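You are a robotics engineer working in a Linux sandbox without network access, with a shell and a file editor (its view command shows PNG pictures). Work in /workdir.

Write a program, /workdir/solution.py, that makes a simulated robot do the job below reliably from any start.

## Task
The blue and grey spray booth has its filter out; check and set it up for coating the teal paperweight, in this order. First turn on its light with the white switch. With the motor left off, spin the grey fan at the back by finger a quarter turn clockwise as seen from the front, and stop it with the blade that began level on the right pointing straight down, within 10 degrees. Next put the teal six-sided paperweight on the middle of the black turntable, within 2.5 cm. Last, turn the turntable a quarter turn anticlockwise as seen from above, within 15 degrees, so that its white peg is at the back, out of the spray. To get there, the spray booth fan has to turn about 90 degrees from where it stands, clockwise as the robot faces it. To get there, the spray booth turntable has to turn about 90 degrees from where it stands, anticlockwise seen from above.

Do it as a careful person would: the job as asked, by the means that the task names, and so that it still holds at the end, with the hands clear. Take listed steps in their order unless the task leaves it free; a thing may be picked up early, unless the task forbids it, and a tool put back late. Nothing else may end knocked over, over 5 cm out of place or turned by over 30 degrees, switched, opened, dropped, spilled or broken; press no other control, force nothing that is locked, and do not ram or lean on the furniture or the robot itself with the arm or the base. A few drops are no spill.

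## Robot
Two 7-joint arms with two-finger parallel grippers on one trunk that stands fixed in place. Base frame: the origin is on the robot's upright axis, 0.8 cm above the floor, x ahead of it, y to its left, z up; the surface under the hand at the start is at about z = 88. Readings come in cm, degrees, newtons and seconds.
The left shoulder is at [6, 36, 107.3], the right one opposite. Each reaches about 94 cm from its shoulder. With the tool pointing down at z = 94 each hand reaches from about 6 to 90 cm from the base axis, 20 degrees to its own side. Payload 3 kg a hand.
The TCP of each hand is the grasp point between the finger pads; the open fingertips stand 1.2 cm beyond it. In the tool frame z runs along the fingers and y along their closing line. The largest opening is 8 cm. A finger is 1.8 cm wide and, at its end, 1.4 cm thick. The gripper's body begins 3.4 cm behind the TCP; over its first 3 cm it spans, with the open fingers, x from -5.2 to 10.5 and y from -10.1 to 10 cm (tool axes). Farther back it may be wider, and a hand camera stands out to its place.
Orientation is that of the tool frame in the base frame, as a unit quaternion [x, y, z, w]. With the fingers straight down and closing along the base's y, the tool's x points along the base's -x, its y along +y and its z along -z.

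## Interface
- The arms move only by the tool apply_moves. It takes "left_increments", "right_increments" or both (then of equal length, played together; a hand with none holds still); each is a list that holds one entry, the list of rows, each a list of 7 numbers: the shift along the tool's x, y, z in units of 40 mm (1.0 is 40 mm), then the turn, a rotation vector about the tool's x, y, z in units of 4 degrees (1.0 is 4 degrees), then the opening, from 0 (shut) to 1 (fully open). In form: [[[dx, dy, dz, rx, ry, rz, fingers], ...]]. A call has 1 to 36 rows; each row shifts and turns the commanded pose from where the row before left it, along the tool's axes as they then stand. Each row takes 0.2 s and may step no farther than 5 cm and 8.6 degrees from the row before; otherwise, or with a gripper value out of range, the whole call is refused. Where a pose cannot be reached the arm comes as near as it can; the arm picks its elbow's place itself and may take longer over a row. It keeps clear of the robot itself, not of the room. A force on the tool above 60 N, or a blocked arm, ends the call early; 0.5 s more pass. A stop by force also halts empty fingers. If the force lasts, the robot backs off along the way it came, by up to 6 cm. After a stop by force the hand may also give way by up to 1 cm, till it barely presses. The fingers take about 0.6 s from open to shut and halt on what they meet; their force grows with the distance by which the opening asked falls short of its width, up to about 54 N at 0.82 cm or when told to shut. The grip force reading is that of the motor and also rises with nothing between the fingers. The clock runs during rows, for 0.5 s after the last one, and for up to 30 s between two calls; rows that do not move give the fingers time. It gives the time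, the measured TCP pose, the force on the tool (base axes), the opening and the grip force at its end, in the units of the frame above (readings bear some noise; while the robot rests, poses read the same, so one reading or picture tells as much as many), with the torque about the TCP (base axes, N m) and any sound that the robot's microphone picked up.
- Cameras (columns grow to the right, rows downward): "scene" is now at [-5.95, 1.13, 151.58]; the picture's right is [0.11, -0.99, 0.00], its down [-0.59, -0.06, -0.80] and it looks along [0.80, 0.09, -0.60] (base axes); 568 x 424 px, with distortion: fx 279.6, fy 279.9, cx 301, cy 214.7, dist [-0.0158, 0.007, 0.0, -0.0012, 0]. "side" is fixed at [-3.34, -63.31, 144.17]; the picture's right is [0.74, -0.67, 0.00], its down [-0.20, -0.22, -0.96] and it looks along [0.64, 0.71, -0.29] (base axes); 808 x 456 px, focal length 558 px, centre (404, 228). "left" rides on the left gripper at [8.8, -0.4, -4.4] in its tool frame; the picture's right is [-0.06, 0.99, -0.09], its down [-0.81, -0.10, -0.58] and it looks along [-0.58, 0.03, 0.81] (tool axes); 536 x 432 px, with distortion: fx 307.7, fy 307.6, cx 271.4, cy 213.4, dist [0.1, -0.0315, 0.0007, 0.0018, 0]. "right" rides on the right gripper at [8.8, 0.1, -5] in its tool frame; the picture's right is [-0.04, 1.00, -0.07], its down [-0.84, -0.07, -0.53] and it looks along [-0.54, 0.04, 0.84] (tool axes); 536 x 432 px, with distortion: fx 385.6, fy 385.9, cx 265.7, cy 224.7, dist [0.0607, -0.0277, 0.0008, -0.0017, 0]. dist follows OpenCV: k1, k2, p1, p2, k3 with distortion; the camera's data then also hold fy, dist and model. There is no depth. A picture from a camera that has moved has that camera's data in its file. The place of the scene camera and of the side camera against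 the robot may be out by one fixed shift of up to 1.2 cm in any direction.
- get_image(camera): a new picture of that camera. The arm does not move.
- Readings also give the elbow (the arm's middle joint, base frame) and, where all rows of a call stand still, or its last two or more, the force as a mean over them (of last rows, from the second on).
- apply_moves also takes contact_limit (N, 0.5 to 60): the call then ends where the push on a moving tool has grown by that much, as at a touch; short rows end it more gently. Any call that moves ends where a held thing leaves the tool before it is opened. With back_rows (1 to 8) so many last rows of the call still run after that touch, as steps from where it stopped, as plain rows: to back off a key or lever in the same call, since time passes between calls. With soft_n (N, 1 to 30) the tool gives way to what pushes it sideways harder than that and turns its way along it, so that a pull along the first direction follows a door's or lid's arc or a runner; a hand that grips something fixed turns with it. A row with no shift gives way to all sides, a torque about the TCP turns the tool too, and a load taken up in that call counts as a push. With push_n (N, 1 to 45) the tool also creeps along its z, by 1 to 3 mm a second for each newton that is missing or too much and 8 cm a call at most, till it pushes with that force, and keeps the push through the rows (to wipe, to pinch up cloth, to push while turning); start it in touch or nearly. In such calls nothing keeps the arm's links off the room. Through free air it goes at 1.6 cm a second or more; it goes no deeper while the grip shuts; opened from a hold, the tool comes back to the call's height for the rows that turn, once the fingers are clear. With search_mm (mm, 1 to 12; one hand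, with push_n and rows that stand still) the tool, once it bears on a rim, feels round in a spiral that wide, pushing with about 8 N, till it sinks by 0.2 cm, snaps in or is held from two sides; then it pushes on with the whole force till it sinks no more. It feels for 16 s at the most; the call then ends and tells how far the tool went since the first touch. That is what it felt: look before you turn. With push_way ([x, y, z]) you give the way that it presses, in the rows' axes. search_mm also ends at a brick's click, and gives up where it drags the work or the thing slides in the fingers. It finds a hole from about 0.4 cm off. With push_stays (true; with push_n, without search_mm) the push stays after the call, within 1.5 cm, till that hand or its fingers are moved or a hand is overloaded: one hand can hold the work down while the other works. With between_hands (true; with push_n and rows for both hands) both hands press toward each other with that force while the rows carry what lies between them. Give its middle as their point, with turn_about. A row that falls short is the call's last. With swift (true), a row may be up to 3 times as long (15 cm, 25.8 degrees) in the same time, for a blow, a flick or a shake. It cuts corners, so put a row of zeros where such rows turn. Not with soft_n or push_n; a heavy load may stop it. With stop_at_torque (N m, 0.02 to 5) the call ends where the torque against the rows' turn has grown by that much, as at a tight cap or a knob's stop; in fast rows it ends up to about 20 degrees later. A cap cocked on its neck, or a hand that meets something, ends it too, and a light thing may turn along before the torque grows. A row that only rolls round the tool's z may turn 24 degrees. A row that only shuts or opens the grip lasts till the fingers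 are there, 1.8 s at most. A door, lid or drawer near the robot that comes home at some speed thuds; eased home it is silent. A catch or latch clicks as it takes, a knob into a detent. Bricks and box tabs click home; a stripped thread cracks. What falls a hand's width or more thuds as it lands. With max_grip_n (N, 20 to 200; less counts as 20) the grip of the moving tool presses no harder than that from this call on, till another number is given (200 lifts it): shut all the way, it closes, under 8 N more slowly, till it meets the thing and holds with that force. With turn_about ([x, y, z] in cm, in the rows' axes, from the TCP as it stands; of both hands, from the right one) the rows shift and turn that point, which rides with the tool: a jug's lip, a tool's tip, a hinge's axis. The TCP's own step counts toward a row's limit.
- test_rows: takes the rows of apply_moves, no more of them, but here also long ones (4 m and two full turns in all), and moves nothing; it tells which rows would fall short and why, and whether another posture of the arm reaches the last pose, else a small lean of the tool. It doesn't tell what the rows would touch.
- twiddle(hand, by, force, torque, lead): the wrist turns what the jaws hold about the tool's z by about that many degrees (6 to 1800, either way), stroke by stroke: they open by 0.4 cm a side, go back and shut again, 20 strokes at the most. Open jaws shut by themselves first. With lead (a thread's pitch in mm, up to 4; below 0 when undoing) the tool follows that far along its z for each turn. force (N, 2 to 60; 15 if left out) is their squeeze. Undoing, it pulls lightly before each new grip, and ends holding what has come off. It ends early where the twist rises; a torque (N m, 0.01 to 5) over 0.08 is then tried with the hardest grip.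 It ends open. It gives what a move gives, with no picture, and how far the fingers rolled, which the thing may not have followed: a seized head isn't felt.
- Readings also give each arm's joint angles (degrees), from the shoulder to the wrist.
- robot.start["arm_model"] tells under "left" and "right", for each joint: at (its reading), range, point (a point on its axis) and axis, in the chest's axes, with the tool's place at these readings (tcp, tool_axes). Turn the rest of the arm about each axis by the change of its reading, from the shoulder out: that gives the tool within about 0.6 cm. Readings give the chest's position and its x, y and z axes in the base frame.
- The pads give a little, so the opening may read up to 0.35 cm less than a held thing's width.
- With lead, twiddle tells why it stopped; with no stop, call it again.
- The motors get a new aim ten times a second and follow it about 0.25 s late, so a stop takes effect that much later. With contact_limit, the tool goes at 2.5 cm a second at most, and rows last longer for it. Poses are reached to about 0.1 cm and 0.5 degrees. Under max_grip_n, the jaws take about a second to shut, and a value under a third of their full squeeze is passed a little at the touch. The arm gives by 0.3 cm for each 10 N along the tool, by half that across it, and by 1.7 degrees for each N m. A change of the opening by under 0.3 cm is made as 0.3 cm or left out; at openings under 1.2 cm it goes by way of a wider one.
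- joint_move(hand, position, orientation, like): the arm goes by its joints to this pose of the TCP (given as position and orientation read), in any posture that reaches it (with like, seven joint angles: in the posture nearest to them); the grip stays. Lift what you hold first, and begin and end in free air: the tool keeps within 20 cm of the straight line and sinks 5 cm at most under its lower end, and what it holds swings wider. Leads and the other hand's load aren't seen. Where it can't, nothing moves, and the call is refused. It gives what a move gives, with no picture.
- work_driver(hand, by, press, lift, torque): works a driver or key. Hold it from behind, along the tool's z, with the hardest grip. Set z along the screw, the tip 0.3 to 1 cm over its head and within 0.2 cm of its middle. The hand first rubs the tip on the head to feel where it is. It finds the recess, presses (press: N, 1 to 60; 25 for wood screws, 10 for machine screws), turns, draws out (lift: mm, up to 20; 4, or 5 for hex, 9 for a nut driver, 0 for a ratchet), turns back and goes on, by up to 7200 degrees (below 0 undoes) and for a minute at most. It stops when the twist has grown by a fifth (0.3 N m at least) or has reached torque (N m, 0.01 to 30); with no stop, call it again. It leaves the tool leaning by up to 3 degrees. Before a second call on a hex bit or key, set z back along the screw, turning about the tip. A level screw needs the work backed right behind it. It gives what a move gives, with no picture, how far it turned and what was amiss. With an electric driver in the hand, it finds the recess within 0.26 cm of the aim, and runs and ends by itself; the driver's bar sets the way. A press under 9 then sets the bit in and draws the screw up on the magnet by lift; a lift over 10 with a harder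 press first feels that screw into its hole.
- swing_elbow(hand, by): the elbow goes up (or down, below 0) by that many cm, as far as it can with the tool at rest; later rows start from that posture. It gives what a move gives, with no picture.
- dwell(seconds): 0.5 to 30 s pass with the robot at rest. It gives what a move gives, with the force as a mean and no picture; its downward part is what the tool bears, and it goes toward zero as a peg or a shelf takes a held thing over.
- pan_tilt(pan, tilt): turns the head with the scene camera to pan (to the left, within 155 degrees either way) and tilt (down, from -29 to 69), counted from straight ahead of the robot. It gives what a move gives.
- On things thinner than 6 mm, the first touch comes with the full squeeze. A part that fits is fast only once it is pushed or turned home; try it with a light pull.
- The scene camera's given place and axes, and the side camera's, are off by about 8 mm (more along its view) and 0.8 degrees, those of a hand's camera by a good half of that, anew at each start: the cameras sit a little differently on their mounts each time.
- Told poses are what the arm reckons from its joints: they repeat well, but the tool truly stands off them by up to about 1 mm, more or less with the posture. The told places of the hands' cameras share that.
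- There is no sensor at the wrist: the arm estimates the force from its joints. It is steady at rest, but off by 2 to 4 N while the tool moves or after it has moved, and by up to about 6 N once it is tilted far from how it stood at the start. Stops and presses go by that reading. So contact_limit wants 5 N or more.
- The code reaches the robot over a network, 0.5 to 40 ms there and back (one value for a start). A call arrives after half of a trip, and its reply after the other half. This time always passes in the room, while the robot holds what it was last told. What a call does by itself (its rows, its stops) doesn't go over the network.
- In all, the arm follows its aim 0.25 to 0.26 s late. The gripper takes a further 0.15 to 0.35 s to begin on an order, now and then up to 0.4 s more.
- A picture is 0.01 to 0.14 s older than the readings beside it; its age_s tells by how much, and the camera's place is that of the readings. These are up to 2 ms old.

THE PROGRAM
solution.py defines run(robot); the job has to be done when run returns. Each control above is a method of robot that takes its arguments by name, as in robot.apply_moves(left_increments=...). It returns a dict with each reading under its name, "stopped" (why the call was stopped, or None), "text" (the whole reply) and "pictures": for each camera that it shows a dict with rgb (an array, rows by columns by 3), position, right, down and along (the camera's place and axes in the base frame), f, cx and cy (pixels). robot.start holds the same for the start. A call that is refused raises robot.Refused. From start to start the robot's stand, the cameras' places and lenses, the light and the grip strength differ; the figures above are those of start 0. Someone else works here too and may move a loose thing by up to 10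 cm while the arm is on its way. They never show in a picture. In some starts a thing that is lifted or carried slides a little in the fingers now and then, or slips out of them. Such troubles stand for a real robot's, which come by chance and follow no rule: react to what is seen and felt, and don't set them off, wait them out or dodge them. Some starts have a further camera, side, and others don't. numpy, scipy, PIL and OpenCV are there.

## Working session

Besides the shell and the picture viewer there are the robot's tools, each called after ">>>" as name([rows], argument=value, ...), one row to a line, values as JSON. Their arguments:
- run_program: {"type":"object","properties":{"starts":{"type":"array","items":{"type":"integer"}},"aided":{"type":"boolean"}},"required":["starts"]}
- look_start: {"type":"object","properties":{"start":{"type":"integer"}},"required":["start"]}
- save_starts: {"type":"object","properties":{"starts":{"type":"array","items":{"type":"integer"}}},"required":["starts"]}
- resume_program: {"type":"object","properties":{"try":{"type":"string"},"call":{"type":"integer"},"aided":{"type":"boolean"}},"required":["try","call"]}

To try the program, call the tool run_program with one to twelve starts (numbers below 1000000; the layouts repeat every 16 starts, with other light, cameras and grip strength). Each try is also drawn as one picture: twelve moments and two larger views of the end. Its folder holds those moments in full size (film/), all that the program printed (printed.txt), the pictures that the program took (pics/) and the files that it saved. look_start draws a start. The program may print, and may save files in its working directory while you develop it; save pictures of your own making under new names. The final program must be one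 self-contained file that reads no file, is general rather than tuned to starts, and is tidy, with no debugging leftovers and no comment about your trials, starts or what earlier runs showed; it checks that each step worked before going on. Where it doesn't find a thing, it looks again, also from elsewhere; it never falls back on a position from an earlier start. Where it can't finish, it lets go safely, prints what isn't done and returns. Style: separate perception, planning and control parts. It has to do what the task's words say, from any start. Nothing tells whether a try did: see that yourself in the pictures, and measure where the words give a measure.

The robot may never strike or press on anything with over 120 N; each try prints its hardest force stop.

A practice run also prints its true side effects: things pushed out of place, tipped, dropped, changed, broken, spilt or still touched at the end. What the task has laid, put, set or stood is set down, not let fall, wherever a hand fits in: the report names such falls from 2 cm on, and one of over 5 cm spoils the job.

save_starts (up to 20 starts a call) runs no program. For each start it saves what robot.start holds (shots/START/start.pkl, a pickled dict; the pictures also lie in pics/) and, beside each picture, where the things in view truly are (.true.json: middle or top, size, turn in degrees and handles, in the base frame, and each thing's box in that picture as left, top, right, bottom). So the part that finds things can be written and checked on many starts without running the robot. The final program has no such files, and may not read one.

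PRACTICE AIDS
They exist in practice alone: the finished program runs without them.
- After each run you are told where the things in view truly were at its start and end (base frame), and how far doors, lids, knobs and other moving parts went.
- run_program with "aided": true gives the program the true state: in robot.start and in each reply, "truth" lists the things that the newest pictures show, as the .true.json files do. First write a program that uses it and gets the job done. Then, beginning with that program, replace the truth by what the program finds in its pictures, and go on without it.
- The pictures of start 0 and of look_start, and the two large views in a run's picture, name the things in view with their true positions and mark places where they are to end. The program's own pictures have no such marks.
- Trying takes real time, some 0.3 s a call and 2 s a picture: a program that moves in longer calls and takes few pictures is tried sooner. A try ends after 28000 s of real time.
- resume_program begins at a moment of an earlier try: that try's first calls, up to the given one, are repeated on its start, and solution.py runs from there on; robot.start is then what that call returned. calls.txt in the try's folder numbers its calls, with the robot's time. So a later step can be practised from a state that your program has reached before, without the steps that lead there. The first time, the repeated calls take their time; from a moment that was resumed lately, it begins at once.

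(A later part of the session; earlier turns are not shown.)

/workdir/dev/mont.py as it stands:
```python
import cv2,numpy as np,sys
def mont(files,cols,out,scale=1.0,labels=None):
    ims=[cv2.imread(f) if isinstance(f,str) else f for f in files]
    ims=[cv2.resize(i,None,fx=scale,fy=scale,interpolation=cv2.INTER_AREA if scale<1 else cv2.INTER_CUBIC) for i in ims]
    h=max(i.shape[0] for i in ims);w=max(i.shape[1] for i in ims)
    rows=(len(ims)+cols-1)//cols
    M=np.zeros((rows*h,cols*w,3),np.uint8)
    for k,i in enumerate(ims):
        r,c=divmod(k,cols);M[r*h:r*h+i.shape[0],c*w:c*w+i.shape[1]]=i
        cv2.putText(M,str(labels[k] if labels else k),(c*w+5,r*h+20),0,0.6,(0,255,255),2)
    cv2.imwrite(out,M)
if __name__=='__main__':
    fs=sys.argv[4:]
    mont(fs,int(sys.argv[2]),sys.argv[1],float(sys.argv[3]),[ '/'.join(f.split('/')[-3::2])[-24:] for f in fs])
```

View /workdir/dev/m1.png

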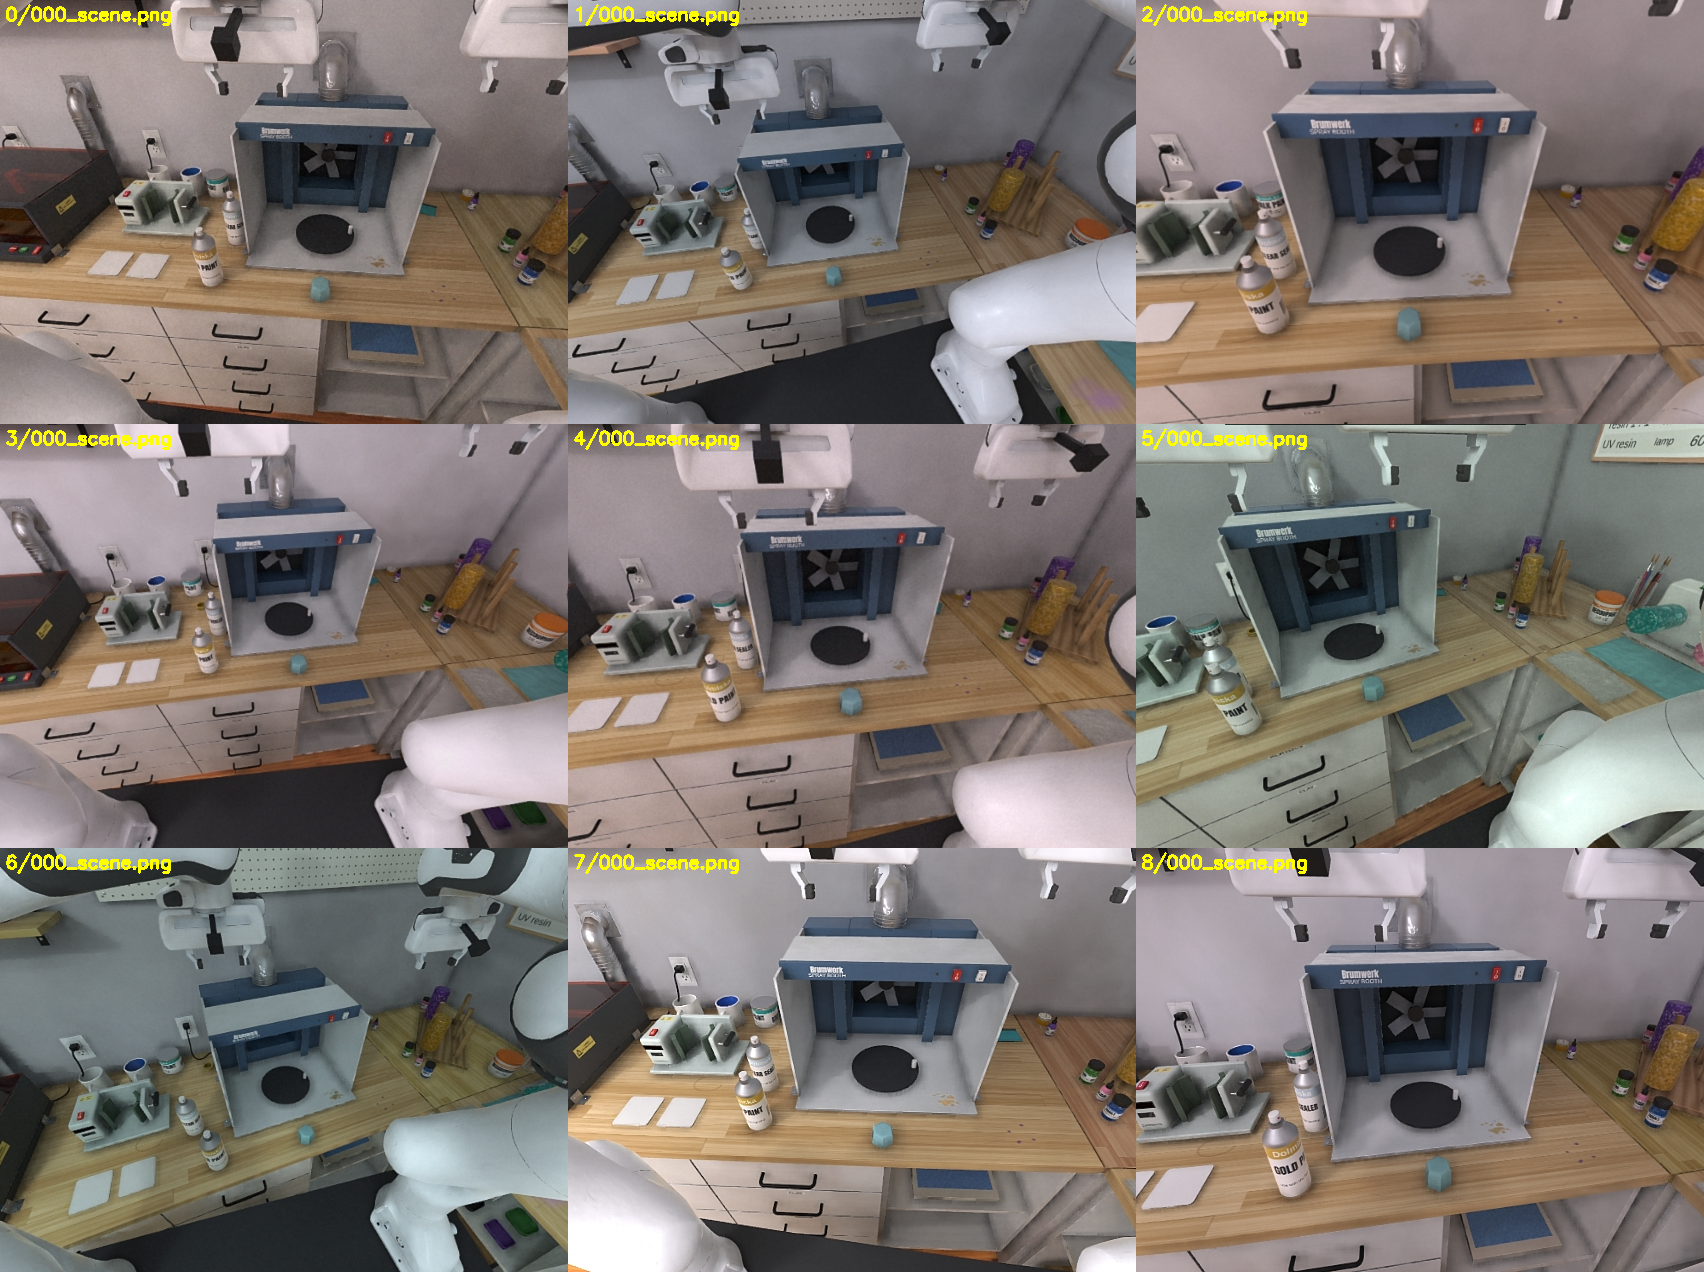

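View /workdir/dev/m2.png

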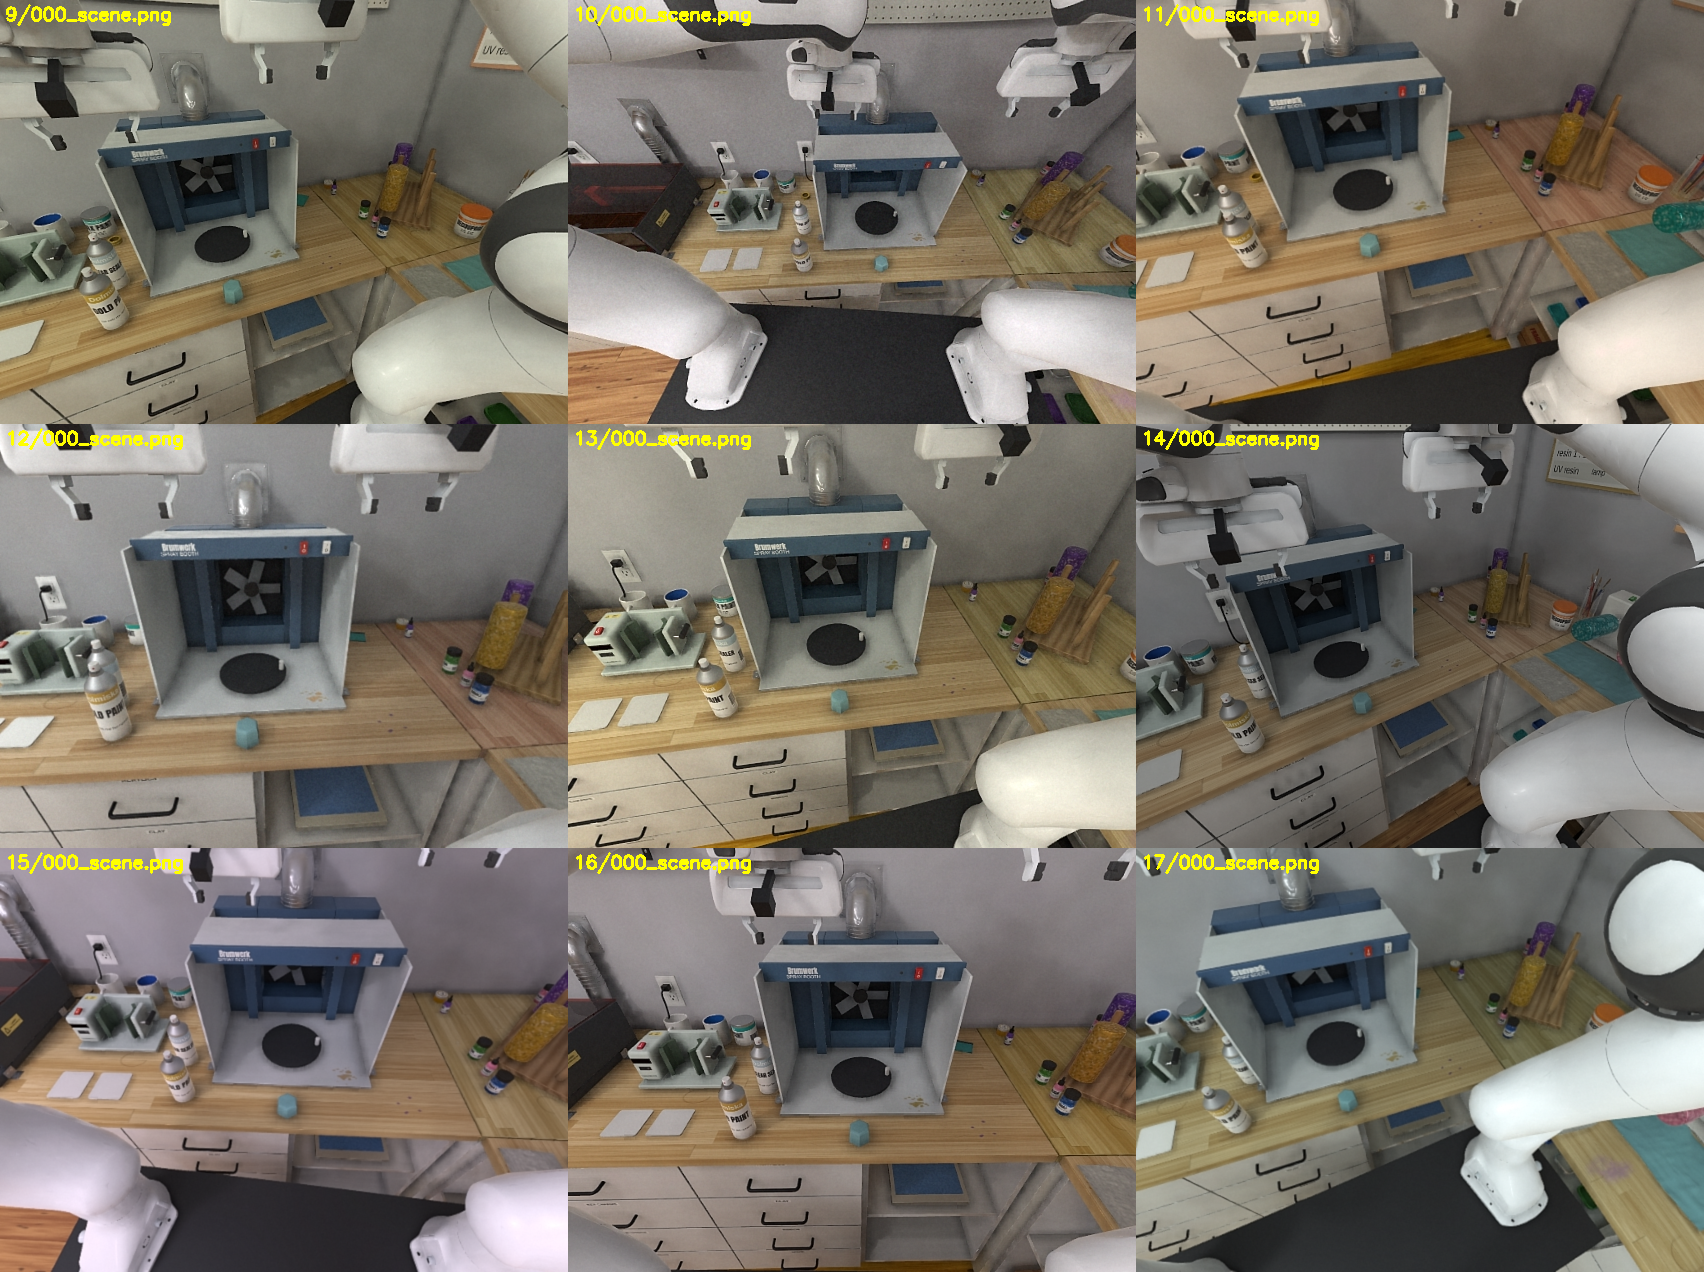

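```bash
cd /workdir; cat > dev/tr.py <<'E'
import json,glob,pickle,sys,numpy as np
def truth(s):
    T={}
    for f in sorted(glob.glob(f'/workdir/shots/{s}/pics/*.true.json')):
        for t in json.load(open(f))['things']: T[t['name']]=t
    return T
if __name__=='__main__':
  for s in range(20):
    T=truth(s); d=pickle.load(open(f'shots/{s}/start.pkl','rb'))
    print('--',s,d['left_position'],d['right_position'],d['head pan, tilt'],list(d['pictures']),[ (p['f']) for p in d['pictures'].values()], d['pictures']['scene']['position'])
    for n,t in T.items():
        print('   ',n,{k:v for k,v in t.items() if k not in('name','box','moves','shut_open')})
E
python3 dev/tr.py | cut -c1-230 | sed 's/spray booth //; s/, /,/g' | head -100
```

```text
-- 0 [38.88,13.15,140.96] [40.48,-26.68,142.12] [6.2,36.8] ['scene','right','left','side'] [279.6,385.6,307.7,558.0] [ -5.95   1.13 151.58]
    light switch {'centre': [58.5,-17.6,126.3],'handles': [[58.0,-17.6,127.0]],'axis': [-0.02,1.0,0.0],'pivot': [58.8,-17.6,126.3],'now': -0.0}
    fan {'centre': [87.6,0.6,107.6],'axis': [1.0,0.02,0.0],'pivot': [87.6,0.6,107.6],'now': -0.0}
    dull resin paperweight {'centre': [41.9,0.5,90.4],'size': [5.2,6.0,4.7],'yaw': 91.0,'tilt': 0,'foot_top_z': [88.0,92.7]}
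    top of the turntable {'top': [65.2,0.1,90.5],'size': [11.7,11.7],'yaw': -89.0}
    turntable {'centre': [65.2,0.0,90.0],'handles': [[65.4,-8.2,92.2]],'axis': [0.0,0.0,1.0],'pivot': [65.2,0.1,90.1],'now': 0.0}
    fan switch {'centre': [58.4,-12.7,126.3],'handles': [[57.9,-12.8,127.0]],'axis': [-0.02,1.0,0.0],'pivot': [58.7,-12.7,126.3],'now': -0.0}
    can of gold spray paint button {'centre': [43.5,31.0,106.3],'handles': [[43.5,31.0,107.0]],'axis': [0.0,0.0,-1.0],'now': -0.0}
    can of clear sealer button {'centre': [60.4,28.7,106.3],'handles': [[60.4,28.7,107.0]],'axis': [0.0,0.0,-1.0],'now': -0.0}
-- 1 [47.62,9.24,128.97] [45.49,-39.31,136.23] [-14.2,41.5] ['scene','right','left','side'] [244.2,330.7,319.5,626.4] [ -6.62  -2.47 150.72]
    light switch {'centre': [47.8,-25.0,114.3],'handles': [[47.4,-25.0,115.0]],'axis': [0.08,1.0,0.0],'pivot': [48.2,-25.1,114.4],'now': -0.0}
    fan {'centre': [77.3,-10.7,97.6],'axis': [1.0,-0.08,0.0],'pivot': [77.3,-10.7,97.6],'now': 0.0}
    dull resin paperweight {'centre': [33.9,-6.2,82.1],'size': [4.7,5.4,4.4],'yaw': 85.0,'tilt': 0,'foot_top_z': [79.9,84.3]}
    top of the turntable {'top': [56.0,-8.9,82.1],'size': [11.2,11.2],'yaw': -95.0}
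    turntable {'centre': [56.0,-9.0,81.7],'handles': [[55.4,-16.8,83.6]],'axis': [0.0,0.0,1.0],'pivot': [56.0,-8.9,81.8],'now': 0.0}
    fan switch {'centre': [48.2,-20.4,114.3],'handles': [[47.7,-20.4,115.0]],'axis': [0.08,1.0,0.0],'pivot': [48.5,-20.4,114.4],'now': -0.0}
    can of clear sealer button {'centre': [53.8,17.2,96.3],'handles': [[53.8,17.2,97.0]],'axis': [0.0,0.0,-1.0],'now': -0.0}
    can of gold spray paint button {'centre': [39.3,21.7,96.3],'handles': [[39.3,21.7,97.0]],'axis': [0.0,0.0,-1.0],'now': -0.0}
    can of clear sealer {'centre': [53.8,17.2,87.6],'size': [5.6,5.6,15.4],'yaw': -55.0,'tilt': 0,'foot_top_z': [79.9,95.3]}
    can of gold spray paint {'centre': [39.3,21.7,87.6],'size': [5.6,5.6,15.4],'yaw': -86.0,'tilt': 0,'foot_top_z': [79.9,95.3]}
-- 2 [33.13,5.39,145.65] [26.81,-20.22,150.27] [-5.0,35.4] ['scene','right','left','side'] [294.6,322.4,311.7,501.0] [ -5.82  -0.93 151.83]
    light switch {'centre': [51.5,-21.6,131.7],'handles': [[51.0,-21.6,132.4]],'axis': [0.0,1.0,0.0],'pivot': [51.8,-21.6,131.8],'now': -0.0}
    fan {'centre': [82.8,-3.2,112.4],'axis': [1.0,0.0,0.0],'pivot': [82.8,-3.3,112.4],'now': -0.0}
    dull resin paperweight {'centre': [34.5,-2.0,94.7],'size': [5.1,5.9,5.1],'yaw': 90.0,'tilt': 0,'foot_top_z': [92.2,97.2]}
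    top of the turntable {'top': [59.1,-3.1,94.7],'size': [12.3,12.3],'yaw': -90.0}
    turntable {'centre': [59.1,-3.2,94.2],'handles': [[59.1,-11.9,96.4]],'axis': [0.0,0.0,1.0],'pivot': [59.1,-3.1,94.3],'now': 0.0}
    fan switch {'centre': [51.5,-16.5,131.7],'handles': [[51.0,-16.5,132.4]],'axis': [0.0,1.0,0.0],'pivot': [51.9,-16.5,131.8],'now': -0.0}
    can of gold spray paint button {'centre': [38.5,27.8,111.0],'handles': [[38.5,27.8,111.8]],'axis': [0.0,0.0,-1.0],'now': -0.0}
-- 3 [33.4,3.76,140.52] [44.46,-44.48,142.32] [-5.1,44.0] ['scene','right','left','side'] [251.5,387.6,333.7,516.6] [ -6.61  -0.86 150.29]
    light switch {'centre': [60.2,-29.6,119.2],'handles': [[59.7,-29.7,119.9]],'axis': [-0.05,1.0,0.0],'pivot': [60.5,-29.6,119.3],'now': -0.0}
    fan {'centre': [88.0,-11.4,101.7],'axis': [1.0,0.05,0.0],'pivot': [88.0,-11.4,101.7],'now': 0.0}
    dull resin paperweight {'centre': [43.7,-12.5,85.5],'size': [5.2,6.0,4.3],'yaw': 93.0,'tilt': 0,'foot_top_z': [83.3,87.6]}
    top of the turntable {'top': [66.3,-12.4,85.6],'size': [11.3,11.3],'yaw': -87.0}
    turntable {'centre': [66.3,-12.5,85.2],'handles': [[66.7,-20.4,87.2]],'axis': [0.0,0.0,1.0],'pivot': [66.3,-12.4,85.3],'now': 0.0}
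    fan switch {'centre': [60.0,-24.9,119.2],'handles': [[59.5,-25.0,119.9]],'axis': [-0.05,1.0,0.0],'pivot': [60.3,-24.9,119.3],'now': -0.0}
    can of gold spray paint button {'centre': [46.5,16.4,100.4],'handles': [[46.5,16.4,101.1]],'axis': [0.0,0.0,-1.0],'now': -0.0}
-- 4 [33.5,-2.08,142.41] [41.15,-46.92,142.36] [-11.0,33.9] ['scene','right','left','side'] [260.7,344.9,333.1,491.2] [ -5.87  -2.04 152.11]
    light switch {'centre': [55.8,-36.6,131.7],'handles': [[55.3,-36.6,132.4]],'axis': [0.07,1.0,0.0],'pivot': [56.2,-36.6,131.7],'now': -0.0}
    fan {'centre': [88.3,-20.1,112.4],'axis': [1.0,-0.07,0.0],'pivot': [88.3,-20.1,112.4],'now': -0.0}
    dull resin paperweight {'centre': [39.9,-15.9,94.5],'size': [5.6,6.4,4.8],'yaw': 86.0,'tilt': 0,'foot_top_z': [92.0,96.9]}
    top of the turntable {'top': [64.6,-18.6,94.6],'size': [12.4,12.4],'yaw': -94.0}
    turntable {'centre': [64.6,-18.7,94.1],'handles': [[64.0,-27.3,96.3]],'axis': [0.0,0.0,1.0],'pivot': [64.6,-18.6,94.2],'now': 0.0}
    fan switch {'centre': [56.1,-31.5,131.7],'handles': [[55.6,-31.4,132.4]],'axis': [0.07,1.0,0.0],'pivot': [56.5,-31.5,131.7],'now': -0.0}
    can of gold spray paint button {'centre': [44.1,15.9,110.9],'handles': [[44.1,15.9,111.7]],'axis': [0.0,0.0,-1.0],'now': -0.0}
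-- 5 [32.98,6.48,145.91] [27.4,-19.44,148.42] [-21.8,35.9] ['scene','right','left','side'] [261.6,363.1,354.8,445.9] [ -6.57  -3.93 151.72]
    light switch {'centre': [64.8,-31.2,135.2],'handles': [[64.3,-31.2,136.0]],'axis': [-0.06,1.0,0.0],'pivot': [65.2,-31.2,135.3],'now': -0.0}
    fan {'centre': [95.2,-10.8,115.5],'axis': [1.0,0.06,0.0],'pivot': [95.2,-10.8,115.5],'now': -0.0}
    dull resin paperweight {'centre': [46.5,-12.5,97.1],'size': [5.6,6.5,4.8],'yaw': 93.0,'tilt': 0,'foot_top_z': [94.7,99.5]}
    top of the turntable {'top': [71.4,-12.1,97.3],'size': [12.4,12.4],'yaw': -87.0}
    turntable {'centre': [71.4,-12.3,96.8],'handles': [[71.9,-20.9,99.1]],'axis': [0.0,0.0,1.0],'pivot': [71.4,-12.1,96.9],'now': 0.0}
    can of gold spray paint button {'centre': [47.3,19.1,114.0],'handles': [[47.3,19.1,114.8]],'axis': [0.0,0.0,-1.0],'now': -0.0}
    fan switch {'centre': [64.5,-26.0,135.2],'handles': [[64.0,-26.0,136.0]],'axis': [-0.06,1.0,0.0],'pivot': [64.9,-26.0,135.3],'now': -0.0}
    can of clear sealer button {'centre': [58.9,22.4,114.0],'handles': [[58.9,22.4,114.8]],'axis': [0.0,0.0,-1.0],'now': -0.0}
-- 6 [48.54,0.38,128.04] [45.1,-53.14,124.22] [-12.8,42.6] ['scene','right','left','side'] [248.1,346.9,354.4,614.0] [ -6.68  -2.22 150.53]
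    light switch {'centre': [48.7,-31.9,108.9],'handles': [[48.2,-32.0,109.5]],'axis': [-0.12,0.99,0.0],'pivot': [49.0,-31.9,109.0],'now': -0.0}
    fan {'centre': [74.6,-12.0,92.8],'axis': [0.99,0.12,0.0],'pivot': [74.6,-12.0,92.8],'now': -0.0}
    dull resin paperweight {'centre': [31.3,-16.4,78.0],'size': [4.7,5.4,4.3],'yaw': 97.0,'tilt': 0,'foot_top_z': [75.9,80.1]}
    top of the turntable {'top': [53.4,-14.6,78.0],'size': [11.1,11.1],'yaw': -83.0}
    turntable {'centre': [53.4,-14.7,77.6],'handles': [[54.4,-22.4,79.4]],'axis': [0.0,0.0,1.0],'pivot': [53.4,-14.6,77.6],'now': 0.0}
    fan switch {'centre': [48.1,-27.4,108.9],'handles': [[47.7,-27.4,109.5]],'axis': [-0.12,0.99,0.0],'pivot': [48.4,-27.3,109.0],'now': -0.0}
    can of clear sealer button {'centre': [42.6,18.0,91.6],'handles': [[42.6,18.0,92.3]],'axis': [0.0,0.0,-1.0],'now': -0.0}
    can of gold spray paint button {'centre': [29.7,10.9,91.6],'handles': [[29.7,10.9,92.3]],'axis': [0.0,0.0,-1.0],'now': -0.0}
-- 7 [39.72,10.36,139.09] [42.87,-22.72,139.76] [7.3,41.8] ['scene','right','left','side'] [302.2,365.0,345.9,476.9] [ -6.43   1.28 150.67]
    light switch {'centre': [56.3,-15.7,120.2],'handles': [[55.8,-15.8,120.9]],'axis': [-0.09,1.0,0.0],'pivot': [56.6,-15.7,120.3],'now': -0.0}
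    fan {'centre': [85.5,5.6,102.7],'axis': [1.0,0.09,0.0],'pivot': [85.5,5.6,102.7],'now': -0.0}
    dull resin paperweight {'centre': [37.4,2.1,86.3],'size': [5.0,5.8,4.2],'yaw': 95.0,'tilt': 0,'foot_top_z': [84.2,88.4]}
    top of the turntable {'top': [62.0,3.4,86.5],'size': [12.3,12.3],'yaw': -85.0}
    turntable {'centre': [62.0,3.3,86.1],'handles': [[62.8,-5.3,88.1]],'axis': [0.0,0.0,1.0],'pivot': [62.0,3.4,86.2],'now': 0.0}
    fan switch {'centre': [55.8,-10.6,120.2],'handles': [[55.3,-10.7,120.9]],'axis': [-0.09,1.0,0.0],'pivot': [56.1,-10.6,120.3],'now': -0.0}
    can of gold spray paint button {'centre': [38.3,34.3,101.4],'handles': [[38.3,34.3,102.1]],'axis': [0.0,0.0,-1.0],'now': -0.0}
-- 8 [33.22,5.28,147.82] [35.62,-32.91,147.74] [-5.7,29.4] ['scene','right','left','side'] [288.8,333.2,332.8,502.4] [ -5.43  -1.09 152.95]
    light switch {'centre': [56.5,-27.2,137.1],'handles': [[56.0,-27.3,137.8]],'axis': [-0.06,1.0,0.0],'pivot': [56.9,-27.2,137.1],'now': -0.0}
    fan {'centre': [87.2,-6.6,117.0],'axis': [1.0,0.06,0.0],'pivot': [87.2,-6.6,117.0],'now': -0.0}
    dull resin paperweight {'centre': [38.0,-8.4,98.5],'size': [5.3,6.1,5.2],'yaw': 93.0,'tilt': 0,'foot_top_z': [96.0,101.1]}
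    top of the turntable {'top': [63.1,-8.0,98.6],'size': [12.6,12.6],'yaw': -87.0}
    turntable {'centre': [63.1,-8.1,98.1],'handles': [[63.6,-16.9,100.4]],'axis': [0.0,0.0,1.0],'pivot': [63.1,-8.0,98.2],'now': 0.0}
    fan switch {'centre': [56.2,-22.0,137.1],'handles': [[55.7,-22.0,137.8]],'axis': [-0.06,1.0,0.0],'pivot': [56.6,-22.0,137.1],'now': -0.0}
    can of gold spray paint button {'centre': [39.1,22.4,115.5],'handles': [[39.1,22.4,116.4]],'axis': [0.0,0.0,-1.0],'now': -0.0}
    can of clear sealer button {'centre': [57.9,22.3,115.5],'handles': [[57.9,22.3,116.4]],'axis': [0.0,0.0,-1.0],'now': -0.0}
-- 9 [40.76,4.61,138.75] [32.93,-24.59,147.08] [-24.4,34.9] ['scene','right','left','side'] [260.6,318.9,297.4,517.1] [ -6.71  -4.41 151.91]
    light switch {'centre': [59.1,-30.9,128.1],'handles': [[58.6,-30.9,128.8]],'axis': [0.07,1.0,0.0],'pivot': [59.4,-30.9,128.2],'now': -0.0}
    fan {'centre': [89.5,-15.5,109.4],'axis': [1.0,-0.07,0.0],'pivot': [89.5,-15.5,109.4],'now': 0.0}
    dull resin paperweight {'centre': [44.2,-11.5,92.2],'size': [5.2,6.0,5.0],'yaw': 86.0,'tilt': 0,'foot_top_z': [89.7,94.7]}
    top of the turntable {'top': [67.3,-14.0,92.1],'size': [11.6,11.6],'yaw': -94.0}
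    turntable {'centre': [67.3,-14.1,91.7],'handles': [[66.8,-22.2,93.8]],'axis': [0.0,0.0,1.0],'pivot': [67.3,-14.0,91.7],'now': 0.0}
    fan switch {'centre': [59.4,-26.1,128.1],'handles': [[58.9,-26.0,128.8]],'axis': [0.07,1.0,0.0],'pivot': [59.7,-26.1,128.2],'now': -0.0}
    can of gold spray paint button {'centre': [49.4,18.1,108.0],'handles': [[49.4,18.1,108.8]],'axis': [0.0,0.0,-1.0],'now': -0.0}
    can of clear sealer button {'centre': [63.3,18.6,108.0],'handles': [[63.3,18.6,108.8]],'axis': [0.0,0.0,-1.0],'now': -0.0}
    can of gold spray paint {'centre': [49.4,18.1,98.3],'size': [5.8,5.8,17.2],'yaw': -44.0,'tilt': 0,'foot_top_z': [89.7,106.9]}
-- 10 [47.85,8.09,124.2] [46.46,-38.03,126.39] [3.8,49.8] ['scene','right','left','side'] [219.9,324.3,324.4,572.3] [ -7.24   0.6  149.34]
    light switch {'centre': [48.7,-23.5,109.6],'handles': [[48.3,-23.6,110.2]],'axis': [-0.11,0.99,0.0],'pivot': [49.0,-23.5,109.6],'now': -0.0}
    dull resin paperweight {'centre': [31.6,-7.8,78.4],'size': [4.8,5.6,3.8],'yaw': 96.0,'tilt': 0,'foot_top_z': [76.5,80.3]}
    top of the turntable {'top': [53.6,-6.3,78.6],'size': [11.0,11.0],'yaw': -84.0}
    turntable {'centre': [53.6,-6.4,78.2],'handles': [[54.5,-14.1,80.1]],'axis': [0.0,0.0,1.0],'pivot': [53.6,-6.3,78.3],'now': 0.0}
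    fan switch {'centre': [48.2,-19.0,109.6],'handles': [[47.8,-19.0,110.2]],'axis': [-0.11,0.99,0.0],'pivot': [48.5,-18.9,109.6],'now': -0.0}
    can of clear sealer button {'centre': [46.2,23.2,92.3],'handles': [[46.2,23.2,92.9]],'axis': [0.0,0.0,-1.0],'now': -0.0}
    can of gold spray paint button {'centre': [29.9,19.8,92.3],'handles': [[29.9,19.8,92.9]],'axis': [0.0,0.0,-1.0],'now': -0.0}
    can of clear sealer {'centre': [46.2,23.2,83.9],'size': [5.5,5.5,14.8],'yaw': -58.0,'tilt': 0,'foot_top_z': [76.5,91.3]}
-- 11 [46.81,12.57,133.14] [44.12,-20.04,139.23] [-10.1,43.3] ['scene','right','left','side'] [294.3,322.6,378.4,513.1] [ -6.66  -1.73 150.39]
    light switch {'centre': [62.6,-14.6,119.0],'handles': [[62.1,-14.7,119.6]],'axis': [-0.07,1.0,0.0],'pivot': [62.9,-14.6,119.0],'now': -0.0}
```

```bash
cd /workdir; cat > dev/tab.py <<'E'
import sys;sys.path.insert(0,'dev')
from tr import *
np.set_printoptions(precision=1,suppress=True,linewidth=220)
for s in map(int,sys.argv[1:]):
    T=truth(s); d=pickle.load(open(f'shots/{s}/start.pkl','rb'))
    tt=T['top of the spray booth turntable'];o=np.array(tt['top']);yaw=np.radians(tt['yaw']+90)
    R=np.array([[np.cos(yaw),np.sin(yaw),0],[-np.sin(yaw),np.cos(yaw),0],[0,0,1]])
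    L=lambda p:R@(np.array(p)-o)
    pw=T['dull resin paperweight']
    print(s,o,tt['yaw']+90,tt['size'][0],'sw',L(T['spray booth light switch']['centre']),'fsw',L(T['spray booth fan switch']['centre'])[1].round(1),'fan',L(T['spray booth fan']['centre']) if 'spray booth fan' in T else None,'peg',L(T['spray booth turntable']['handles'][0]),'pw',L(pw['centre']),pw['size'],pw['yaw']-90,'side' in d['pictures'])
E
python3 dev/tab.py {0..19}; python3 - <<'E'
import cv2
import sys;sys.path.insert(0,'dev')
from mont import mont
a=cv2.imread('shots/12/pics/000_scene.png')[90:340,100:380]
b=cv2.imread('shots/8/pics/000_scene.png')[90:350,150:440]
mont([a,b],2,'dev/m1.png',3)
E
```

```text
0 [65.2  0.1 90.5] 1.0 11.7 sw [ -7.  -17.6  35.8] fsw -12.7 fan [22.4  0.1 17.1] peg [ 0.1 -8.3  1.7] pw [-23.3   0.8  -0.1] [5.2, 6.0, 4.7] 1.0 True
1 [56.  -8.9 82.1] -5.0 11.2 sw [ -6.8 -16.8  32.2] fsw -12.1 fan [21.4  0.1 15.5] peg [ 0.1 -7.9  1.5] pw [-22.3   0.8   0. ] [4.7, 5.4, 4.4] -5.0 True
2 [59.1 -3.1 94.7] 0.0 12.3 sw [ -7.6 -18.5  37. ] fsw -13.4 fan [23.7 -0.1 17.7] peg [ 0.  -8.8  1.7] pw [-24.6   1.1   0. ] [5.1, 5.9, 5.1] 0.0 True
3 [ 66.3 -12.4  85.6] 3.0 11.3 sw [ -7.  -16.9  33.6] fsw -12.2 fan [21.7 -0.1 16.1] peg [-0.  -8.   1.6] pw [-22.6   1.1  -0.1] [5.2, 6.0, 4.3] 3.0 True
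4 [ 64.6 -18.6  94.6] -4.0 12.4 sw [ -7.5 -18.6  37.1] fsw -13.5 fan [23.7  0.2 17.8] peg [ 0.  -8.7  1.7] pw [-24.8   1.   -0.1] [5.6, 6.4, 4.8] -4.0 True
5 [ 71.4 -12.1  97.3] 3.0 12.4 sw [ -7.6 -18.7  37.9] fsw -13.5 fan [23.8  0.1 18.2] peg [ 0.  -8.8  1.8] pw [-24.9   0.9  -0.2] [5.6, 6.5, 4.8] 3.0 True
6 [ 53.4 -14.6  78. ] 7.0 11.1 sw [ -6.8 -16.6  30.9] fsw -12.1 fan [21.4 -0.  14.8] peg [ 0.  -7.9  1.4] pw [-22.2   0.9   0. ] [4.7, 5.4, 4.3] 7.0 True
7 [62.   3.4 86.5] 5.0 12.3 sw [ -7.3 -18.5  33.7] fsw -13.4 fan [23.6  0.1 16.2] peg [ 0.  -8.7  1.6] pw [-24.6   0.8  -0.2] [5.0, 5.8, 4.2] 5.0 True
8 [63.1 -8.  98.6] 3.0 12.6 sw [ -7.6 -18.8  38.5] fsw -13.6 fan [24.1  0.1 18.4] peg [ 0.  -8.9  1.8] pw [-25.1   0.9  -0.1] [5.3, 6.1, 5.2] 3.0 True
9 [ 67.3 -14.   92.1] -4.0 11.6 sw [ -7.  -17.4  36. ] fsw -12.6 fan [22.3  0.1 17.3] peg [ 0.1 -8.2  1.7] pw [-23.2   0.9   0.1] [5.2, 6.0, 5.0] -4.0 True
10 [53.6 -6.3 78.6] 6.0 11.0 sw [ -6.7 -16.6  31. ] fsw -12.1 fan None peg [ 0.1 -7.9  1.5] pw [-22.    0.8  -0.2] [4.8, 5.6, 3.8] 6.0 True
11 [68.5  3.3 85.2] 4.0 11.7 sw [ -7.1 -17.4  33.8] fsw -12.6 fan [22.5  0.  16.2] peg [ 0.  -8.2  1.6] pw [-23.4   1.1  -0.2] [5.2, 6.0, 4.3] 4.0 True
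12 [ 68.9  -7.8 100.5] -7.0 12.8 sw [ -7.7 -19.3  39.2] fsw -13.9 fan [24.6  0.1 18.8] peg [ 0.1 -9.2  1.8] pw [-25.6   0.8  -0.1] [5.4, 6.2, 5.1] -7.0 True
13 [ 61.9 -11.3  87.9] -5.0 11.2 sw [ -6.9 -16.8  34.5] fsw -12.0 fan [21.5 -0.1 16.5] peg [-0.  -7.9  1.6] pw [-22.4   1.1  -0.1] [4.5, 5.2, 4.6] -5.0 True
14 [ 72.3 -15.2  87.9] 4.0 11.1 sw [ -7.  -16.7  34.8] fsw -12.0 fan [21.3 -0.2 16.7] peg [-0.1 -7.9  1.7] pw [-22.3   1.1  -0.2] [4.9, 5.6, 4.3] 4.0 True
15 [55.6  3.9 84.7] 4.0 11.6 sw [ -7.  -17.4  33.3] fsw -12.5 fan [22.2  0.1 16. ] peg [ 0.  -8.2  1.5] pw [-23.2   0.9  -0.2] [5.3, 6.1, 4.3] 4.0 True
16 [65.2  0.1 90.5] 1.0 11.7 sw [ -7.  -17.6  35.8] fsw -12.8 fan [22.4  0.1 17.1] peg [ 0.1 -8.3  1.7] pw [-23.3   0.8  -0.1] [5.2, 6.0, 4.7] 1.0 True
17 [56.  -8.9 82.1] -5.0 11.2 sw [ -6.8 -16.9  32.2] fsw -12.1 fan [21.4  0.1 15.5] peg [ 0.1 -7.9  1.5] pw [-22.3   0.8   0. ] [4.7, 5.4, 4.4] -5.0 True
18 [59.1 -3.1 94.7] 0.0 12.3 sw [ -7.6 -18.5  37. ] fsw -13.4 fan [23.7 -0.1 17.7] peg [ 0.  -8.8  1.7] pw [-24.6   1.1   0. ] [5.1, 5.9, 5.1] 0.0 True
19 [ 66.3 -12.4  85.6] 3.0 11.3 sw [ -7.  -16.9  33.6] fsw -12.2 fan [21.7 -0.1 16.1] peg [-0.  -8.   1.6] pw [-22.6   1.1  -0.1] [5.2, 6.0, 4.3] 3.0 True
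```

View /workdir/dev/m1.png

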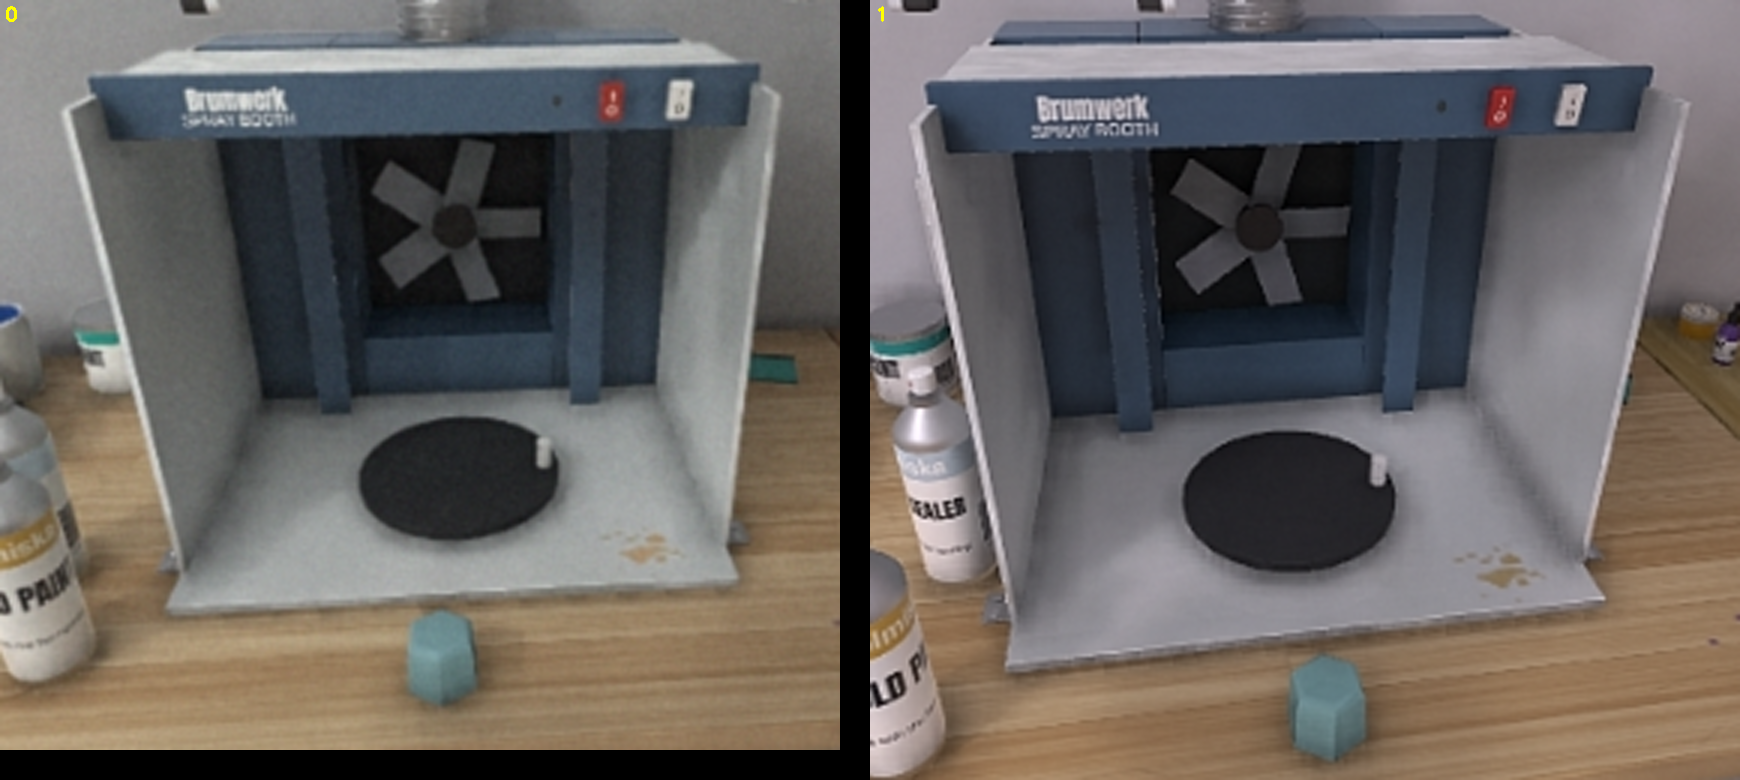

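```bash
cd /workdir; cat > dev/geo.py <<'E'
import sys;sys.path.insert(0,'/workdir/dev')
from tr import *
import cv2
np.set_printoptions(precision=2,suppress=True,linewidth=220)
def ray(p,uv):
    K=np.array([[p['f'],0,p['cx']],[0,p.get('fy',p['f']),p['cy']],[0,0,1]])
    n=cv2.undistortPoints(np.array(uv,float).reshape(-1,1,2),K,np.array(p.get('dist',[0]*5),float)).reshape(2)
    return np.array(p['position']),n[0]*np.array(p['right'])+n[1]*np.array(p['down'])+np.array(p['along'])
def frame(s):
    T=truth(s);tt=T['top of the spray booth turntable'];o=np.array(tt['top']);yaw=np.radians(tt['yaw']+90)
    R=np.array([[np.cos(yaw),np.sin(yaw),0],[-np.sin(yaw),np.cos(yaw),0],[0,0,1]])
    return o,R
def hit(p,uv,o,R,ax,val):
    c,d=ray(p,uv);c=R@(c-o);d=R@d
    return c+d*(val-c[ax])/d[ax]
if __name__=='__main__':
    s=12;o,R=frame(s);p=pickle.load(open(f'shots/{s}/start.pkl','rb'))['pictures']['scene']
    U=lambda u,v:((u+.5)/3-.5+100,(v+.5)/3-.5+90)
    for n,uv in dict(bl=(262,400),br=(657,386),r1=(322,413),r2=(351,412),r3=(572,404),r4=(598,403),w=(450,392),fl=(168,608),fr=(738,577),sl=(183,570),sr=(728,540)).items(): print(n,hit(p,U(*uv),o,R,2,-2.0))
    for n,uv in dict(l=(360,478),r=(559,475),f=(455,533),b=(462,417)).items(): print(n,hit(p,U(*uv),o,R,2,0))
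    for n,uv in dict(hub=(454,227),tip=(541,222)).items(): print(n,hit(p,U(*uv),o,R,0,24.6))
    for n,uv in dict(sw=(679,99),bl=(110,140),br=(748,125),tl=(91,77),tr=(758,64)).items(): print(n,hit(p,U(*uv),o,R,0,-7.4))
    for x in (17,18,19):
      a=hit(p,U(365,338),o,R,0,x);b=hit(p,U(553,331),o,R,0,x);print(a,b,hit(p,U(372,310),o,R,2,a[2]))
E
python3 dev/geo.py
```

```text
bl [23.57 25.45 -2.  ]
br [ 24.03 -26.11  -2.  ]
r1 [19.75 17.25 -2.  ]
r2 [19.77 13.66 -2.  ]
r3 [ 19.99 -14.33  -2.  ]
r4 [ 20.04 -17.69  -2.  ]
w [24.14  1.35 -2.  ]
fl [-13.91  25.58  -2.  ]
fr [-13.22 -26.53  -2.  ]
sl [-8.86 25.77 -2.  ]
sr [ -7.86 -27.04  -2.  ]
l [ 2.32 10.32  0.  ]
r [  1.5  -10.96   0.  ]
f [-7.6   0.02 -0.  ]
b [14.29 -0.41  0.  ]
hub [24.6  -0.11 20.39]
tip [ 24.6  -10.58  20.8 ]
sw [ -7.4  -18.87  40.78]
bl [-7.4  24.32 38.19]
br [ -7.4  -24.51  38.72]
tl [-7.4  24.66 42.73]
tr [ -7.4  -24.73  43.27]
[17.   10.59  9.57] [ 17.   -11.51   9.82] [25.14 10.62  9.57]
[18.   10.75  9.09] [ 18.   -11.6    9.35] [26.23 10.78  9.09]
[19.   10.9   8.62] [ 19.   -11.69   8.88] [27.32 10.93  8.62]
```

```bash
cd /workdir; cat > dev/base.py <<'E'
import numpy as np, cv2, pickle
from scipy.spatial.transform import Rotation as Rot
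np.set_printoptions(precision=2,suppress=True,linewidth=200)

def rz(deg): return Rot.from_euler('z',deg,degrees=True).as_matrix()
def tool_frame(yaw,pitch,roll):
    """roll 0: camera on top; -90: camera on the left"""
    level=np.array([[0,0,1.],[0,-1,0],[1,0,0]])
    return rz(yaw)@Rot.from_euler('y',pitch,degrees=True).as_matrix()@level@rz(roll)

class Hand:
    def __init__(s,robot,side,shared):
        s.robot,s.side,s.sh=robot,side,shared
        s.grip=s.sh['r'][side+'_opening']/8
        s.sync()
    def pos(s): return np.array(s.sh['r'][s.side+'_position'],float)
    def rot(s): return Rot.from_quat(s.sh['r'][s.side+'_orientation']).as_matrix()
    def sync(s): s.p,s.R=s.pos(),s.rot()
    def rows(s,way,step=3.0,turn=7.0):
        p,R=s.p.copy(),s.R.copy();out=[]
        for q,Q in way:
            q=np.array(q,float)
            rv=Rot.from_matrix(R.T@Q).as_rotvec()
            n=max(1,int(np.ceil(max(np.linalg.norm(q-p)/step,np.degrees(np.linalg.norm(rv))/turn))))
            d=(q-p)/n
            for _ in range(n):
                out.append([*(R.T@d/4),*(np.degrees(rv)/n/4),s.grip])
                R=R@Rot.from_rotvec(rv/n).as_matrix()
            p=q
        return [[float(v) for v in r] for r in out]
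    def go(s,way,step=3.0,turn=7.0,**kw):
        s.sync()
        rows=s.rows(way,step,turn)
        for i in range(0,len(rows),36):
            r=s.sh['r']=s.robot.apply_moves(**{s.side+'_increments':[rows[i:i+36]]},**kw)
            if r['stopped']: break
        print(s.side,'go',np.array(way[-1][0]),'->',s.pos(),'rot err %.1f'%np.degrees(Rot.from_matrix(s.rot().T@way[-1][1]).magnitude()),r['stopped'],r[s.side+'_joint angles'],'F',r[s.side+'_ft_force'],'t',r['clock'])
        return r
    def jaws(s,g,**kw):
        s.grip=g
        r=s.sh['r']=s.robot.apply_moves(**{s.side+'_increments':[[[0,0,0,0,0,0,g]]*2]},**kw)
        print('jaws',r[s.side+'_opening'],r[s.side+'_gripper_force'])
        return r
def booth(start):
    tr=start['truth']
    if isinstance(tr,dict): tr=tr.get('things',tr)
    T={t['name']:t for t in tr}
    tt=T['top of the spray booth turntable']
    return T,np.array(tt['top']),tt['yaw']+90
E
cat dev/base.py > solution.py; cat >> solution.py <<'E'
def run(robot):
    print(type(robot.start['truth']), str(robot.start['truth'])[:300])
    sh={'r':robot.start}
    T,o,yaw=booth(robot.start)
    B=lambda *p:o+rz(yaw)@np.array(p,float)
    h=Hand(robot,'right',sh)
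    r=h.go([((33,-22,138),tool_frame(0,80,-90))])
    print(r['text'],list(r),list(r['pictures']))
    h.jaws(0)
    h.go([(B(-20,-17,37),tool_frame(yaw,20,-90))]); robot.get_image(camera='right');robot.get_image(camera='side')
    h.go([(B(-20,-15,20),tool_frame(yaw+30,10,-90))]); robot.get_image(camera='right');robot.get_image(camera='side');robot.get_image(camera='scene')
    h.go([(B(-5,-5,17),tool_frame(yaw+25,0,-90))]); robot.get_image(camera='right')
    h.go([(B(0,3,17),tool_frame(yaw+10,0,-90))]); robot.get_image(camera='right')
    h.go([(B(0,-14,17),tool_frame(yaw+25,0,-90))]); robot.get_image(camera='right')
    h.go([(B(10,-3,17),tool_frame(yaw+0,10,-90))]); robot.get_image(camera='right')
    h.go([(B(-20,-3,17),tool_frame(yaw+0,10,-90))])
    h.go([(B(-22,0,20),tool_frame(yaw+0,10,0))]); robot.get_image(camera='right');robot.get_image(camera='side')
    h.go([(B(-26,0,10),tool_frame(yaw+0,50,0))]); robot.get_image(camera='right');robot.get_image(camera='side');robot.get_image(camera='scene')
    h.go([(B(-5,0,12),tool_frame(yaw+0,40,0))]); robot.get_image(camera='right');robot.get_image(camera='side');robot.get_image(camera='scene')
E
```

```text
(no output)
```

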